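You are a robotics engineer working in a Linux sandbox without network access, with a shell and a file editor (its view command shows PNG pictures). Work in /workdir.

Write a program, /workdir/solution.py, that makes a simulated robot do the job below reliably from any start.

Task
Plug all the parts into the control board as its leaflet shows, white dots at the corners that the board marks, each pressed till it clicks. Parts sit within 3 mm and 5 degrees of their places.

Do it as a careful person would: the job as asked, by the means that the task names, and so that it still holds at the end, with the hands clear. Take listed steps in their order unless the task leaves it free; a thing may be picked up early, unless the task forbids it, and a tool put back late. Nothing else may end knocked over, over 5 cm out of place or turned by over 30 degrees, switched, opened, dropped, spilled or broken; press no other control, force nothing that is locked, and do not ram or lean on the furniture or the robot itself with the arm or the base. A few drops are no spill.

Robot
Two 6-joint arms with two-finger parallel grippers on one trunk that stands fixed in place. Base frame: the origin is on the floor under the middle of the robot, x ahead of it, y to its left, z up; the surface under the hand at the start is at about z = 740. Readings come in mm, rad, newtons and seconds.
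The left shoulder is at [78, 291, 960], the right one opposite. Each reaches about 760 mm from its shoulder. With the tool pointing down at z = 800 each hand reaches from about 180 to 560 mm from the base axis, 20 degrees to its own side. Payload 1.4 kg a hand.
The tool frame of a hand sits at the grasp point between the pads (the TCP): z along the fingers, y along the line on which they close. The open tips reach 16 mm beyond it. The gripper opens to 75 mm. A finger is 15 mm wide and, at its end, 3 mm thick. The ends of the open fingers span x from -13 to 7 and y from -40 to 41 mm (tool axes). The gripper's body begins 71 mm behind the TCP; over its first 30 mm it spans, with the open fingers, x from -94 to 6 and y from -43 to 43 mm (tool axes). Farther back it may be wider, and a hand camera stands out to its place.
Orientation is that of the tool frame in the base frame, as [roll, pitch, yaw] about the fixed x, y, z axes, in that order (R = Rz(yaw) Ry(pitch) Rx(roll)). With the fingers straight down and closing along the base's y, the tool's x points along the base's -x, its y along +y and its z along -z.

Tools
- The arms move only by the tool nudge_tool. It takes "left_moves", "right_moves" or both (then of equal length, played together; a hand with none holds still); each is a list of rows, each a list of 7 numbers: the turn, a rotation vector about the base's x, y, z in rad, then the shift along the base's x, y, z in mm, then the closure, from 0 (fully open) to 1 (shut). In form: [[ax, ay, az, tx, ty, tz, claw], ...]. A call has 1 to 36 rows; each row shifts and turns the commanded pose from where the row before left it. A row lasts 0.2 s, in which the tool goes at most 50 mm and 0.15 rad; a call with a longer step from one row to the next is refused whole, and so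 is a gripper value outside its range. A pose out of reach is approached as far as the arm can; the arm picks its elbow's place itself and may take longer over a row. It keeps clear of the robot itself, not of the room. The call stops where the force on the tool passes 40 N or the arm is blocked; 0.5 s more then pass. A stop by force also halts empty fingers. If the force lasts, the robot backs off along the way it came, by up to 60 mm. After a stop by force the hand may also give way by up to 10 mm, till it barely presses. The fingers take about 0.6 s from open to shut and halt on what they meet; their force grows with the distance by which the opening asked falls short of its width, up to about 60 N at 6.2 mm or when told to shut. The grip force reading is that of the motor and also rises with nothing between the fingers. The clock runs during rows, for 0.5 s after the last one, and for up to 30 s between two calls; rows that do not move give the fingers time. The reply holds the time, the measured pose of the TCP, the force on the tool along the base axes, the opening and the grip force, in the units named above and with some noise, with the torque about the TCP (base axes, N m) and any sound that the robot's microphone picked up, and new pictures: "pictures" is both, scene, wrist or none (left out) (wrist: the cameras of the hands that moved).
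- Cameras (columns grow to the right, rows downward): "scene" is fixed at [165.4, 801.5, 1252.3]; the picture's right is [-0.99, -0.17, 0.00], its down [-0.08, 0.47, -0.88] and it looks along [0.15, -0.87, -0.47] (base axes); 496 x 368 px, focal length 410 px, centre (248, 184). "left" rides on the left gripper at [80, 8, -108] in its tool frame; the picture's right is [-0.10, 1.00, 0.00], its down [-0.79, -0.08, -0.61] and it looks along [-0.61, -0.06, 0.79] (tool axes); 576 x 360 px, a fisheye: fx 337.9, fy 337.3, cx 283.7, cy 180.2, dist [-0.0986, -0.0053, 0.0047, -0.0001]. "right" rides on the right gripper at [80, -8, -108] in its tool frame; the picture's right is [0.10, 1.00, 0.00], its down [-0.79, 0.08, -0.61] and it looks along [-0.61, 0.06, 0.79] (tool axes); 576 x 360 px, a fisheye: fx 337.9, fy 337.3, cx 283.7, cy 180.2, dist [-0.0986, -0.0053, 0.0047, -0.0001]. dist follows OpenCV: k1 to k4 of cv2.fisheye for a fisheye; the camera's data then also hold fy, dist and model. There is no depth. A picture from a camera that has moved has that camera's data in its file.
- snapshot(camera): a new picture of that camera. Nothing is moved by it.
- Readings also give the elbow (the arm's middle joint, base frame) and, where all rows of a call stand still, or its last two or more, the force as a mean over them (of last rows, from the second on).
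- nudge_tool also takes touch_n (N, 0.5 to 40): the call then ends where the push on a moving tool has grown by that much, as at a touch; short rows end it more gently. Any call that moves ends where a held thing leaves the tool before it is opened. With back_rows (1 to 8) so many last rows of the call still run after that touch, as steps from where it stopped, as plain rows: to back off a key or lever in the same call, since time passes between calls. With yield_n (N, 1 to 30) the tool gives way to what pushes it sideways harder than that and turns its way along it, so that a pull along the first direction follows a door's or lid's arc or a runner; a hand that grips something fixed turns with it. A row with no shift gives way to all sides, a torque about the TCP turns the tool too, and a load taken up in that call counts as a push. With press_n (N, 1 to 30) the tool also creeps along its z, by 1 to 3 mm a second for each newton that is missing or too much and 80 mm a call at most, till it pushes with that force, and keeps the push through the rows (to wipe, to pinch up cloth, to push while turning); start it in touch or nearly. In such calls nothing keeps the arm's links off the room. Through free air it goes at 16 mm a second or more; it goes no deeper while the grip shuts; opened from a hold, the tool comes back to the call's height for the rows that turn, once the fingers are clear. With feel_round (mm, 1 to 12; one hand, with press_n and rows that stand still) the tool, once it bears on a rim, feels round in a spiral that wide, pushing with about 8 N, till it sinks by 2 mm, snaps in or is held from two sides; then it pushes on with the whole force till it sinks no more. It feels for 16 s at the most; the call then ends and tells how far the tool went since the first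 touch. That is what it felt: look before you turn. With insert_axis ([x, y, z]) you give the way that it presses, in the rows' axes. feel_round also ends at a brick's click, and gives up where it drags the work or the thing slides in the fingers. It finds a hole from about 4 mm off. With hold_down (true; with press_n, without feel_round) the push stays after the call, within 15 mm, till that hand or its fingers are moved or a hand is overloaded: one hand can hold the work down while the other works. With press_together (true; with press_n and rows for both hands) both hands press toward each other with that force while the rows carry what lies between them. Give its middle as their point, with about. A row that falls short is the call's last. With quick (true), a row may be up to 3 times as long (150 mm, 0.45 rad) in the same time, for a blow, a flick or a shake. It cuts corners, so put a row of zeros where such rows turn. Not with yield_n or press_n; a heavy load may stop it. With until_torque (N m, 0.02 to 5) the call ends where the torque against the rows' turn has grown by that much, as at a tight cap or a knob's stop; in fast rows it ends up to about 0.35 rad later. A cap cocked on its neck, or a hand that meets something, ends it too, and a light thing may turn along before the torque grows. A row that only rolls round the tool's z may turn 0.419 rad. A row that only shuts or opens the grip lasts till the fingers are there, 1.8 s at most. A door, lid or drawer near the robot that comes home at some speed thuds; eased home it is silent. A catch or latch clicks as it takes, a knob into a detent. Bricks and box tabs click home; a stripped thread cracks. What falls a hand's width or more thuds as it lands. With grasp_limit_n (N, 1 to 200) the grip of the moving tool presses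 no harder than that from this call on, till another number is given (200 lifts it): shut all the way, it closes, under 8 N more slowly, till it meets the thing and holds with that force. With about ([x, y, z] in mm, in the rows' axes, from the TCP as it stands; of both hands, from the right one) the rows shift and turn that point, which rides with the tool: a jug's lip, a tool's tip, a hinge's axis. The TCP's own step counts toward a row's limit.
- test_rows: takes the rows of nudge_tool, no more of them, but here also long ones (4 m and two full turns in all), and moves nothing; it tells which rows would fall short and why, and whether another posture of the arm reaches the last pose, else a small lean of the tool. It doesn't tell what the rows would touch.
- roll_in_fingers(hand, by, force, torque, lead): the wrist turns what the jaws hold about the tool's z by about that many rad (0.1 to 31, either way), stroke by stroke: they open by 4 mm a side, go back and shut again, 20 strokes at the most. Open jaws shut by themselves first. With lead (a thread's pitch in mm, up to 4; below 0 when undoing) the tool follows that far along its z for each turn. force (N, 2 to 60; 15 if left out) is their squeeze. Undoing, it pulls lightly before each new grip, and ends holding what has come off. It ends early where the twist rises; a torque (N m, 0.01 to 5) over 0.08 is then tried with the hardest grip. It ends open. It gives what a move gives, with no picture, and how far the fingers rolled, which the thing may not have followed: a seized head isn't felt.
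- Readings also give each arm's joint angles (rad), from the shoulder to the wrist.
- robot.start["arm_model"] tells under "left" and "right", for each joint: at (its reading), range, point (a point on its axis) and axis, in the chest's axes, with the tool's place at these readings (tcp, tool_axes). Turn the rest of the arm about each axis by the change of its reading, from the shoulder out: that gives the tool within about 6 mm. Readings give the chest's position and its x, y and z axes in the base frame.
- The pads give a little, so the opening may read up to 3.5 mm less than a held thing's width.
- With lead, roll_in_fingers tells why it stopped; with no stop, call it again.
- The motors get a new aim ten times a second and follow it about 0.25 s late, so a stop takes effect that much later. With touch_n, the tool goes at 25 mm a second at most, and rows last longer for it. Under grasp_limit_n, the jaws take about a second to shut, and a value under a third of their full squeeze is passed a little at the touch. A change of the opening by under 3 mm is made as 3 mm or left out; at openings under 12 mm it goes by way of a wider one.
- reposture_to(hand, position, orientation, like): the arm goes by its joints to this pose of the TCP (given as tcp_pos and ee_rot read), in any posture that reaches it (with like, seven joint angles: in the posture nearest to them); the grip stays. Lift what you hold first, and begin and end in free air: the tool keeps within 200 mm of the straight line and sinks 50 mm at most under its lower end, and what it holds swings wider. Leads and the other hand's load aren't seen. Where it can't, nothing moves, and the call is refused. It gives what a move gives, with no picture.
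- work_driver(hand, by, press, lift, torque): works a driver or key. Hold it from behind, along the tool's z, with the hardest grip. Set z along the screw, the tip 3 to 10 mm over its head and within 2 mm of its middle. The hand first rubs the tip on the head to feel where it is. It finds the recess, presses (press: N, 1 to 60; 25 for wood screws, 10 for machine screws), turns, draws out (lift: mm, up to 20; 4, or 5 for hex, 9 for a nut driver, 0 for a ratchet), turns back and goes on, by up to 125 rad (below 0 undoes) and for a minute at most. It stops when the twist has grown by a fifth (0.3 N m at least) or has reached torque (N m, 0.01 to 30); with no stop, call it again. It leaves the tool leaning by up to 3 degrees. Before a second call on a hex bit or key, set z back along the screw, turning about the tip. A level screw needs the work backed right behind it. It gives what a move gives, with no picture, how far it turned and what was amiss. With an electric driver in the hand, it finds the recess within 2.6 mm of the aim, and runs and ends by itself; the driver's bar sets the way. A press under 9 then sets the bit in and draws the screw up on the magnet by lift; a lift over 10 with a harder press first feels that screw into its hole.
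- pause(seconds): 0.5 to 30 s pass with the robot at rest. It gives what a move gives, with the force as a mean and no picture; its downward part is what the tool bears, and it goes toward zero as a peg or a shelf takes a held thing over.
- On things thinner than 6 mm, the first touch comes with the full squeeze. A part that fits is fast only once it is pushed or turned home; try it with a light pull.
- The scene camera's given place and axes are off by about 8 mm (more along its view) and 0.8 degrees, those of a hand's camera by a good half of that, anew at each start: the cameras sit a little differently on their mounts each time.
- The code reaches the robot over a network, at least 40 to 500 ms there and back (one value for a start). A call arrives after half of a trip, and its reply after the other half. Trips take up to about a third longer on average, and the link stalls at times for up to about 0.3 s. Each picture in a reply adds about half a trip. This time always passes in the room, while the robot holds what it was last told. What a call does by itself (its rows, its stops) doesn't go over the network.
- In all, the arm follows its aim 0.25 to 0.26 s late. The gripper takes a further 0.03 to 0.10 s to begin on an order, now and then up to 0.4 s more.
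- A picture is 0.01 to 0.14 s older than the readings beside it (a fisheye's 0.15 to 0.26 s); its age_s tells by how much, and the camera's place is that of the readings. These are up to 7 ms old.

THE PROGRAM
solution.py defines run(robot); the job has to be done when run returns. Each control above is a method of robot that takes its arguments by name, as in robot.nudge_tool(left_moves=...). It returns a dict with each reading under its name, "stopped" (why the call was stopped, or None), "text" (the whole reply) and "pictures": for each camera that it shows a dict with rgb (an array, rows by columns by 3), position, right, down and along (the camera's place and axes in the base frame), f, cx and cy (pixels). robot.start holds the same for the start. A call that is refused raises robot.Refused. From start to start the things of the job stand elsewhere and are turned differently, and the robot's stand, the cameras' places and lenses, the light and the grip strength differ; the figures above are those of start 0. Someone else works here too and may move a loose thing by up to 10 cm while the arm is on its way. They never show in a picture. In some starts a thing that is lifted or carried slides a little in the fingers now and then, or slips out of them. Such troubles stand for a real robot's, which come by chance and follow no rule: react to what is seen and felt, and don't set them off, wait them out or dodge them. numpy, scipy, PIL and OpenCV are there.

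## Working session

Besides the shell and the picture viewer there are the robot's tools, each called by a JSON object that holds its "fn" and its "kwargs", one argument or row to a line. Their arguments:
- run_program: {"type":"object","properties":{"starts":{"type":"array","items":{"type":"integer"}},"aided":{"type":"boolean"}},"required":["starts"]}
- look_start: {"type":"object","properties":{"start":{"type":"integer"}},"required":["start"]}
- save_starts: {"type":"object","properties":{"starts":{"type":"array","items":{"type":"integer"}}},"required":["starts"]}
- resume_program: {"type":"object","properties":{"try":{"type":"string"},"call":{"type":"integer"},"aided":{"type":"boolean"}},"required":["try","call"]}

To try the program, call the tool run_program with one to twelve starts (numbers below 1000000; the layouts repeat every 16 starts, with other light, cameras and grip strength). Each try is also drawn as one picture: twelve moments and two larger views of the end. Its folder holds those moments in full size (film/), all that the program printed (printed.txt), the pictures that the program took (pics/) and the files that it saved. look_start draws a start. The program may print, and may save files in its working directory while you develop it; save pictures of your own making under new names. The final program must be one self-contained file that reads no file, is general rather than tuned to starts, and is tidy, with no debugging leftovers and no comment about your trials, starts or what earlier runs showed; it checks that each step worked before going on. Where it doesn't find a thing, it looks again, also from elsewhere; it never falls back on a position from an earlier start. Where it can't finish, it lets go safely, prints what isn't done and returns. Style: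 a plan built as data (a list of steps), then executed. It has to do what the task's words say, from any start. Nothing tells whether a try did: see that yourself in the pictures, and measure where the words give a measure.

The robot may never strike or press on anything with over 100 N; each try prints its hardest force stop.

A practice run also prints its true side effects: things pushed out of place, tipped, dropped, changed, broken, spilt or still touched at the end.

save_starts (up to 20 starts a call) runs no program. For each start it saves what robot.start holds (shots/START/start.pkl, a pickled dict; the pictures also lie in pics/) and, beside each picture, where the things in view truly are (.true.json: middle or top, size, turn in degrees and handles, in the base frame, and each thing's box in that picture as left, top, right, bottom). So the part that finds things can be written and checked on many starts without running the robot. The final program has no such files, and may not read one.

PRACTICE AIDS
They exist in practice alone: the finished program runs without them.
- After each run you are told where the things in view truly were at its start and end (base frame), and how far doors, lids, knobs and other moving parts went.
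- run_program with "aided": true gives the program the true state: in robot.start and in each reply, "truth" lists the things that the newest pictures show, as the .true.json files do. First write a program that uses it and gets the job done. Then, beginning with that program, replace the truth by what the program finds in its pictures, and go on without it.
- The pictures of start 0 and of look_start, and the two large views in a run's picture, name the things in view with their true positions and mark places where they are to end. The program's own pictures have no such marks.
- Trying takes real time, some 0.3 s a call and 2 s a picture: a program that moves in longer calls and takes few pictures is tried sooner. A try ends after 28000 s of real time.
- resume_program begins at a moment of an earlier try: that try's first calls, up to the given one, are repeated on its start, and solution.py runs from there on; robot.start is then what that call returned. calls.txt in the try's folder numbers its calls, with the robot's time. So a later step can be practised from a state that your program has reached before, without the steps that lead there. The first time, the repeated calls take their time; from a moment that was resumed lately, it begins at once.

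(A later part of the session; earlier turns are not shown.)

```bash
cd /workdir; ls; wc -l src/*.py; cat solution.py; cat harness.py
```

```text
__pycache__
ba1.pkl
ba1.py
ba2.pkl
base0.py
bm.py
bm2.pkl
bm2.py
built.py
cache
cache.py
cams.pkl
data.py
dev.py
ed.py
ev.py
fg.py
fg2.pkl
fg2.py
fitlib.py
fm.pkl
foc.py
geo.py
harness.py
kin.py
kin0.py
km.py
km2.py
mont.py
pics
plot.py
pm.py
pm0.pkl
pm2.pkl
pm2.py
reg.pkl
reg.py
runs
s2.py
s4.py
shots
show.py
solution.py
src
src_ctx4
start0
survey_solution.py
sweep.py
t.py
t10.py
t11.py
t2.py
t3.py
t4.py
t5.py
t6.py
t7.py
t8.py
t9.py
truth.py
v
    66 src/a_head.py
    37 src/b_shapes.py
   104 src/c_model.py
   109 src/d_render.py
   167 src/e_compare.py
   378 src/e_find.py
    53 src/f_kin.py
   289 src/g_hand.py
   278 src/h_plan.py
   238 src/i_work.py
   277 src/j_move.py
     3 src/z_dev.py
  1999 total
import sys; sys.path.insert(0,"/workdir")
from harness import *
def run(robot): whole(robot)
"""dev harness: logs calls, traces, checkpoints"""
import sys; sys.path.insert(0,'/workdir')
import os,pickle,time,copyreg,io
import built
from built import *
cv2.setNumThreads(1)
def fmt(x):
    if isinstance(x,(float,np.floating)): return f'{x:.2f}'
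    if isinstance(x,(np.ndarray,tuple,list)): return '['+' '.join(fmt(v) for v in x)+']'
    return str(x)
class Log:
    def __init__(s,robot,n=0): s.robot=robot; s.start=robot.start; s.Refused=robot.Refused; s.n=n; s.t=0; s.last=robot.start; s.f=open('trace.txt','w'); s.c=open('replies.txt','w'); s.p=open('calls.pkl','wb'); pickle.dump(('start',{},{a:b for a,b in robot.start.items() if a not in('pictures','text')}),s.p)
    def __getattr__(s,name):
        def f(**k):
            r=getattr(s.robot,name)(**k); s.n+=1; s.t=r.get('time_s',s.t); s.last=r
            s.c.write(f"#{s.n} {name} { {a:(len(b) if 'moves' in a else b) for a,b in k.items()} }\n{r['text']}\n"); s.c.flush()
            pickle.dump((name,k,{a:b for a,b in r.items() if a not in('pictures','text')}),s.p); s.p.flush()
            if r.get('stopped'): trace('STOPPED',r['stopped'])
            return r
        return f
R=None
def trace(*a): R.f.write(f'{R.n} {R.t:.0f}s c{time.process_time():.0f} '+' '.join(map(fmt,a))+'\n'); R.f.flush()
def keep(tag,hand,W):
    if tag=='look' and not KEEP_LOOK: return
    p=hand.reply['pictures'].get(hand.side)
    if not p: return
    d=dict(tag=tag,n=R.n,side=hand.side,p=dict(p,rgb=cv2.imencode('.png',p['rgb'])[1]),tool=hand.tool(),mount=hand.mount,gap=hand.gap,place=W.place,truth=hand.reply.get('truth'),joints=hand.joints,
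        board=W.board,parts=[(q.kind.name,q.frame if q.seat is None else W.board@q.seat,q.grip,q.seat is not None) for q in W.parts])
    os.makedirs('keep',exist_ok=True); pickle.dump(d,open(f'keep/{R.n:04d}_{tag}.pkl','wb'))
KEEP_LOOK=False
built.trace=trace; built.keep=keep
class P(pickle.Pickler):
    def persistent_id(s,o):
        if isinstance(o,Log): return 'robot'
        if isinstance(o,Kind): return 'k'+o.name
        if isinstance(o,Terrain): return 'terrain'
        if isinstance(o,np.ndarray) and o.size>40000: return 'big'
KINDS={}
class U(pickle.Unpickler):
    def persistent_load(s,i):
        if i=='robot': return R
        if i[0]=='k':
            if i not in KINDS: KINDS[i]=Kind(i[1:])
            return KINDS[i]
def checkpoint(W,extra=None):
    os.makedirs('ck',exist_ok=True); P(open(f'ck/{R.n}.pkl','wb')).dump((W,extra)); trace('CHECKPOINT')
built.checkpoint=checkpoint
def begin(robot,n=0):
    global R; R=Log(robot,n); return R
def restore(robot,run,n):
    begin(robot,n); W,extra=U(open(f'/workdir/runs/{run}/ck/{n}.pkl','rb')).load()
    for h in W.hands: h.lens.grids={}
    W.map_terrain(); return W,extra
ORDER=[('processor','CPU'),('driver','DRV A'),('driver','DRV B'),('regulator','5 V'),('receiver','RX'),('relay','K1'),('relay','K2'),('grey terminal','SENSORS'),('orange terminal','POWER'),('green terminal','MOTOR A'),('green terminal','MOTOR B'),('red fuse','50 A'),('orange fuse','40 A'),('green fuse','30 A'),('knob','shaft')]
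def goal(s): return shift(SOCKETS[s].x,SOCKETS[s].y,BOARD_TOP) if s else shift(*SHAFT,BOARD_TOP+9)
TW=np.repeat([DEG,1],3)
import traceback,resource
def finish(W,first=0):
    bad=[]
    for i,(k,s) in list(enumerate(ORDER))[first:]:
        n=R.n; checkpoint(W,i)
        try: ok=plug(W,k,s)
        except Exception:
            trace('CRASH',traceback.format_exc()); ok=False; bad.append('crash')
            for h in W.hands:
                if h.load: recover(W,h)
        trace('RESULT',k,ok,R.n-n)
        if not ok: bad.append(k)
    for h in W.hands: W.park(h)
    print('failed',bad,'cpu',int(time.process_time()),'MB',resource.getrusage(0).ru_maxrss//1024)
def whole(robot):
    W=Workshop(begin(robot),[k for k,_ in ORDER]); W.prepare(); W.survey(); checkpoint(W,-1); fetch_far_parts(W,ORDER); finish(W)
```

```bash
cd /workdir; cat src/a_head.py src/g_hand.py
```

```text
"""Plugs the fifteen loose parts into the control board in the order of its leaflet.

Lengths are in mm. Poses are 4 x 4 matrices. The bench frame has its origin on the blue mat under
the middle of the board, x away from the robot, y to its left and z up.
"""
import functools
import itertools
from collections import namedtuple

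import cv2
import numpy as np
from scipy.ndimage import map_coordinates
from scipy.optimize import least_squares, linear_sum_assignment
from scipy.spatial import ConvexHull
from scipy.spatial.transform import Rotation

DEG = np.pi / 180


# ---------------------------------------------------------------- poses

def turn(vector):
    return cv2.Rodrigues(np.array(vector, float))[0]


def turn_vector(rotation):
    return Rotation.from_matrix(rotation).as_rotvec()


def pose(rotation=None, place=(0, 0, 0)):
    result = np.eye(4)
    if rotation is not None:
        result[:3, :3] = rotation
    result[:3, 3] = place
    return result


def shift(x=0.0, y=0.0, z=0.0):
    return pose(None, (x, y, z))


def spin(axis, degrees):
    return pose(turn(np.eye(3)["xyz".index(axis)] * degrees * DEG))


def inverse(frame):
    return pose(frame[:3, :3].T, -frame[:3, :3].T @ frame[:3, 3])


def carry(frame, points):
    return np.asarray(points, float) @ frame[:3, :3].T + frame[:3, 3]


def moved(frame, twist):
    """The frame turned about its own origin and shifted, both along the outer axes."""
    return pose(turn(twist[:3]) @ frame[:3, :3], frame[:3, 3] + twist[3:])


def twist_between(start, end):
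    return np.r_[turn_vector(end[:3, :3] @ start[:3, :3].T), end[:3, 3] - start[:3, 3]]


def apart(a, b):
    """Distance in mm and angle in degrees between two poses."""
    twist = twist_between(a, b)
    return np.linalg.norm(twist[3:]), np.linalg.norm(twist[:3]) / DEG


# ---------------------------------------------------------------- the hand's shape

FINGER_FRONT, FINGER_TIP = 6.4, 15.7
FINGER_SECTIONS = np.array([  # z, x of the sloping edge, y of the pad, y of the back
    (FINGER_TIP, -5.3, 0.3, 2.7), (-13.4, -28, 0.8, 7.5), (-38, -53, 2, 17.7), (-54, -90, 2.7, 24.3),
    (-66, -94, 3, 25)])
FINGER_OUTLINE = np.array([(6.4, 22.2, -48.7), (6.6, 7.5, -13.4), (6.4, 2.75, 14.7), (5.2, 0.65, 15.7),
                           (-5.3, 0.25, 14.6), (-19.3, 0.1, -3), (-35.9, 1.3, -21.4), (-45.7, 1.95, -31.8)])
WIDEST = 75.0


def finger_shape(sign):
    rings = [[(x, sign * y, z) for x in (FINGER_FRONT, edge) for y in (pad, back)]
             for z, edge, pad, back in FINGER_SECTIONS]
    return Shape([hull("black", a + b) for a, b in zip(rings, rings[1:])]
                 + [("black", (-94, 9), sorted((-45 * sign, 27 * sign)), (-100, -56))])


FINGERS = {sign: finger_shape(sign) for sign in (1, -1)}


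def finger_bodies(tool, gap):
    return [(shape, tool @ shift(y=sign * gap / 2)) for sign, shape in FINGERS.items()]


def nominal_mount(side):
    return shift(80, 8 * SIDE[side], -108) @ spin("z", 5.7 * SIDE[side]) @ spin("y", -37.6) @ spin("z", 90)


def outline_distance(rgb):
    """Signed distance from the outline of dark things, on a grid of quarter pixels."""
    grey = cv2.resize(blur(rgb.astype(np.float32).mean(2), 0.7), None, fx=4, fy=4, interpolation=cv2.INTER_CUBIC)
    low, high = cv2.erode(grey, np.ones((41, 41))), cv2.dilate(grey, np.ones((41, 41)))
    dark = np.where(high - low > 45, grey < (high + low) / 2, grey < 85).astype(np.uint8)
    return blur(cv2.distanceTransform(1 - dark, cv2.DIST_L2, 5) - cv2.distanceTransform(dark, cv2.DIST_L2, 5), 1.5) / 4


def fit_mount(side, lens, views):
    """The camera's pose on the hand, from (picture, gap) views of the fingers before a light wall.

    Also gives the misfit in pixels.
    """
    outline = np.concatenate([np.linspace(a, b, count + 2)[1:-1] for a, b, count in
                              zip(FINGER_OUTLINE, FINGER_OUTLINE[1:], (14, 8, 2, 4, 7, 7, 5))])
    fields = [(outline_distance(rgb), np.concatenate([(outline + (0, gap / 2, 0)) * (1, sign, 1) for sign in FINGERS]))
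              for rgb, gap in views]

    def mount(twist):
        return moved(nominal_mount(side), twist * np.repeat([DEG, 1], 3))

    def distances(twist, shifts):
        return np.concatenate([
            map_coordinates(field, (lens.project(carry(inverse(mount(twist)), points - shifts)) * 4 + 1.5).T[::-1],
                            order=1, mode="nearest") for field, points in fields])

    def misfit(twist):
        return np.r_[distances(twist, 0), twist * np.repeat([0.4, 0.04], 3)]

    shifts = np.array(list(itertools.product(range(-12, 13, 2), repeat=3)))
    order = np.argsort(np.abs(distances(np.zeros(6), shifts[:, None])).clip(0, 5).mean(0))
    fits = [least_squares(misfit, np.r_[0, 0, 0, start] + 0.01, loss="cauchy", f_scale=1) for start in shifts[order[:4]]]
    twist = least_squares(misfit, min(fits, key=lambda fit: fit.cost).x, loss="soft_l1", f_scale=0.3).x
    return mount(twist), np.percentile(np.abs(misfit(twist)), 80)


# ---------------------------------------------------------------- where the hand truly is

LINK_MASSES = ((1, 1.4, (0, 0, 130)), (2, 1.0, (-50, 0, 120)), (3, 0.85, (0, 0, 60)), (5, 0.9, (0, 0, 70)))


def gravity_load(side, joints):
    """The torque of the arm's weight on each joint, as a share of the usual one."""
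    frames, torques = chain(side, joints), np.zeros(6)
    for link, mass, centre in LINK_MASSES:
        for j in range(link + 1):
            lever = carry(frames[link], centre) - frames[j][:3, 3]
            torques[j] += frames[j][:3, :3] @ JOINT_AXES[j] @ (-lever[1], lever[0], 0) * mass / 100
    return torques / (1, 5, 4, 1, 1, 1)


class Calibration:
    """A Kalman filter that learns from pictures how a hand's true pose follows from its readings."""

    OFFSET, SAG, PLAY, LOCAL, STAND, FLANGE = (slice(6 * k, 6 * k + 6) for k in range(6))
    LOCAL_SPREAD = np.array([0.08, 0.1, 0.1, 0.2, 0.2, 0.2]) * DEG

    def __init__(self, side, bench_place):
        self.side = side
        self.stand = pose(None, SHOULDER[side] - bench_place)
        self.state, self.pictures = np.zeros(36), 0
        self.state[self.PLAY] = -0.08 * DEG
        self.spread = np.diag(np.r_[np.array([1.5, 1.5, 1.5, 5, 2.5, 2.5]) * DEG, [0.5 * DEG] * 6, [0.1 * DEG] * 6,
                                    self.LOCAL_SPREAD, [DEG] * 3, 60, 60, 5, [0.5 * DEG] * 3, [1.5] * 3] ** 2)

    def ends(self, state):
        """The base frame in the bench frame, and the true tool frame in the nominal one."""
        return (moved(self.stand, state[self.STAND]) @ pose(None, -SHOULDER[self.side]),
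                moved(np.eye(4), state[self.FLANGE]))

    def bench_place(self):
        return inverse(self.ends(self.state)[0])[:3, 3]

    def error(self, state, load, heading):
        return state[self.OFFSET] + state[self.SAG] * load + state[self.PLAY] * heading + state[self.LOCAL]

    def tool(self, joints, heading, state=None, load=None):
        state = self.state if state is None else state
        load = gravity_load(self.side, joints) if load is None else load
        base, flange = self.ends(state)
        return base @ chain(self.side, joints + self.error(state, load, heading))[-1] @ flange

    def true_joints(self, tools):
        base, flange = self.ends(self.state)
        return joints_for(self.side, inverse(base) @ tools @ inverse(flange))

    def readings(self, tool, heading):
        joints = self.true_joints(tool)
        return joints - self.error(self.state, gravity_load(self.side, joints - self.state[self.OFFSET]), heading)

    def travel(self, angle):
        """What a picture told about one posture holds less the farther the arm has moved since."""
        kept = np.ones(36)
        kept[self.LOCAL] = np.exp(-0.03 - angle / 0.6)
        self.state *= kept
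        self.spread *= np.outer(kept, kept)
        self.spread[self.LOCAL, self.LOCAL] += np.diag(self.LOCAL_SPREAD ** 2 * (1 - kept[self.LOCAL] ** 2))

    def linearise(self, joints, heading, mount, state):
        load = gravity_load(self.side, joints)
        camera = self.tool(joints, heading, state, load) @ mount
        slopes = [twist_between(camera, self.tool(joints, heading, state + step, load) @ mount) * 1e4
                  for step in np.eye(36) * 1e-4]
        return camera, np.array(slopes).T

    def learn(self, joints, heading, mount, seen, information):
        noise = np.linalg.inv(information + 1e-6 * np.eye(6)) + np.diag(np.repeat([0.03 * DEG, 0.15], 3) ** 2)
        state = self.state
        for _ in range(2):
            camera, slopes = self.linearise(joints, heading, mount, state)
            surprise = twist_between(camera, seen) + slopes @ (state - self.state)
            excess = surprise @ np.linalg.solve(slopes @ self.spread @ slopes.T + noise, surprise) / 20
            spread = self.spread.copy()
            spread[self.LOCAL, self.LOCAL] += np.diag(self.LOCAL_SPREAD ** 2) * max(excess - 1, 0) * 4
            gain = spread @ slopes.T @ np.linalg.inv(slopes @ spread @ slopes.T + noise)
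            state = self.state + gain @ surprise
        self.state, self.spread = state, spread - gain @ slopes @ spread
        self.spread, self.pictures = (self.spread + self.spread.T) / 2, self.pictures + 1


# ---------------------------------------------------------------- moving a hand

FRICTION = np.array([0.2, 0.95, 0.6, 0.5, 0.55, 0.55]) * DEG
SCATTER = np.array([0.1, 0.22, 0.25, 0.2, 0.2, 0.2]) * DEG
JOINT_SETS = np.array(list(itertools.product((0, 1), repeat=6)))
USUAL_BENCH = np.array([480, 0, 748.0])


class Hand:
    """One arm. Its command is kept ahead of the joints by what their friction swallows."""

    def __init__(self, robot, side):
        self.robot, self.side = robot, side
        self.lens = Lens(robot.start["pictures"][side])
        self.mount = nominal_mount(side)
        self.calibration = Calibration(side, USUAL_BENCH)
        self.lead, self.lead_doubt, self.heading = np.zeros(6), np.full(6, DEG ** 2), np.zeros(6)
        self.closure, self.load, self.held_gap, self.parked, self.clicked = 0.0, None, 0.0, False, False
        self.read(robot.start)

    def read(self, reply):
        self.reply = reply
        self.joints = joints_for(self.side, pose(Rotation.from_euler("xyz", reply[self.side + "_ee_rot"]).as_matrix(),
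                                                 reply[self.side + "_tcp_pos"]))
        self.gap = reply[self.side + "_finger_gap"]

    def tool(self):
        return self.calibration.tool(self.joints, self.heading)

    def readings(self, tool):
        return self.calibration.readings(tool, self.heading)

    def friction(self, joints):
        return FRICTION * (1, 0.4 + 0.33 * abs(gravity_load(self.side, joints)[1]), 1, 1, 1, 1)

    def call(self, commands, **options):
        """One call that leads the joints' command through these values. False if it was stopped."""
        before, tools = self.joints, [chain(self.side, joints)[-1] for joints in (self.joints + self.lead, *commands)]
        rows = [[*map(float, twist_between(a, b)), float(self.closure)] for a, b in zip(tools, tools[1:])]
        self.read(self.robot.nudge_tool(**{self.side + "_moves": rows}, **options))
        angle = np.linalg.norm(self.joints - before)
        self.calibration.travel(angle)
        self.clicked |= "snap" in str(self.reply.get("heard"))
        self.lead, self.lead_doubt = commands[-1] - self.joints, self.lead_doubt + (0.03 * DEG) ** 2 + (0.002 * angle) ** 2
        if self.reply["stopped"]:
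            self.lead, self.lead_doubt = np.zeros(6), np.full(6, DEG ** 2)
        return not self.reply["stopped"]

    def command(self, corners, rest, **options):
        """Goes through the joint commands, one row to each where the rows' limits allow, and rests for some rows."""
        commands = []
        for start, end in zip([self.joints + self.lead, *corners], corners):
            for count in itertools.count(1):
                tools = [chain(self.side, joints)[-1] for joints in np.linspace(start, end, count + 1)]
                if (np.array([apart(a, b) for a, b in zip(tools, tools[1:])]) < (45, 8.3)).all():
                    break
            commands += list(np.linspace(start, end, count + 1)[1:])
        commands += [corners[-1]] * rest
        while len(commands) > 36:
            if not self.call(commands[:30]):
                return False
            commands = commands[30:]
        return self.call(commands, **options)

    def follow(self, path, rest=2, touching=False, **options):
        """Runs through joint readings. Unless it may end in touch, it learns from where the joints come to rest."""
        corners, first, moving = [], self.joints, np.zeros(6, bool)
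        for last, joints in zip([first, *path], path):
            stepping = np.abs(joints - last) > 0.02 * DEG
            self.heading, moving = np.where(stepping, np.sign(joints - last), self.heading), moving | stepping
            corners.append(joints + moving * self.heading * self.friction(joints))
        if not self.command(corners, rest, **options):
            return False
        if not touching:
            friction = self.friction(self.joints)
            moving &= np.abs(self.joints - first) > 0.1 * DEG
            surprise = np.where(moving, self.heading * friction, self.lead.clip(-friction, friction)) - self.lead
            gain = (surprise != 0) * self.lead_doubt / (self.lead_doubt + SCATTER ** 2)
            self.lead, self.lead_doubt = self.lead + gain * surprise, self.lead_doubt * (1 - gain)
        return True

    def glide(self, tool, step=8, **options):
        """Moves in a straight line, by about so many mm a row."""
        start = self.tool()
        twist = twist_between(start, tool)
        shares = np.linspace(0, 1, int(np.linalg.norm(twist * np.repeat([100, 1], 3)) / step) + 2)[1:]
        return self.follow([self.within_reach(moved(start, twist * share)) for share in shares], **options)

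    def within_reach(self, tool):
        """Joint readings for the pose, drawn in toward the shoulder if it is too far out."""
        shoulder = self.calibration.stand[:3, 3]
        for share in np.arange(0, 0.5, 0.005):
            joints = self.readings(shift(*share * (shoulder - tool[:3, 3])[:2]) @ tool)
            if joints[2] > JOINT_LOW[2] + 0.04:
                return np.clip(joints, JOINT_LOW + 0.02, JOINT_HIGH - 0.02)
        return self.joints

    def aim(self, tool, point):
        """Joint readings that bring a point of the tool frame to where that pose has it.

        Joints stick and slip, so those whose help is worth less than their scatter stay as they are.
        """
        target = self.within_reach(tool)
        slopes = jacobian(self.side, target, point) * np.array([45, 45, 45, 1, 1, 0.6])[:, None]
        miss = slopes @ (target - self.joints)
        steps = np.linalg.pinv(slopes * JOINT_SETS[:, None], 1e-6) @ miss
        scatter = SCATTER * JOINT_SETS * np.where(np.abs(steps) > 0.6 * DEG, 0.7, 1.1)
        costs = ((steps @ slopes.T - miss) ** 2).sum(1) + scatter ** 2 @ (slopes ** 2).sum(0)
        return self.joints + steps[costs.argmin()]

    def approach(self, tool, point, rows, **options):
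        """A short, exact move."""
        return self.follow(np.linspace(self.joints, self.aim(tool, point), rows + 1)[1:], **options)

    def push(self, joints, point, forces, rest=2, **options):
        """Aims at the joint readings and pushes there, at a point of the tool frame, with one force after another."""
        levers = jacobian(self.side, joints + self.calibration.state[Calibration.OFFSET], point)[3:] / 1000
        return self.command([joints + force @ levers / STIFFNESS for force in forces], rest, **options)

    def open_to(self, gap, rows=4, **options):
        self.closure = float(np.clip(1 - gap / WIDEST, 0, 1))
        self.call([self.joints + self.lead] * rows, **options)

    def picture(self):
        return self.reply["pictures"][self.side]["rgb"]

    def view(self, bodies):
        return View(self.shots()[0], self.tool() @ self.mount, bodies)

    def shots(self):
        """The newest picture without the fingers, and without the load as well."""
        load = [(self.load.kind.shape, self.load.grip)] if self.load else []
        drawing = draw(self.lens, self.mount, finger_bodies(np.eye(4), self.gap) + load, (0, 0, *self.lens.size), 1)
        body = drawing.body[drawing.face]
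        inside = self.lens.grid(1)[0][..., 2] > 0.5
        fingers, held = np.uint8((body == 0) | (body == 1)), np.uint8(body == 2)
        clear = inside & (cv2.dilate(fingers, np.ones((4, 4))) == 0)
        return [Shot(self.lens, self.picture(), mask) for mask in (clear, clear & (cv2.dilate(held, np.ones((13, 13))) == 0))]
```

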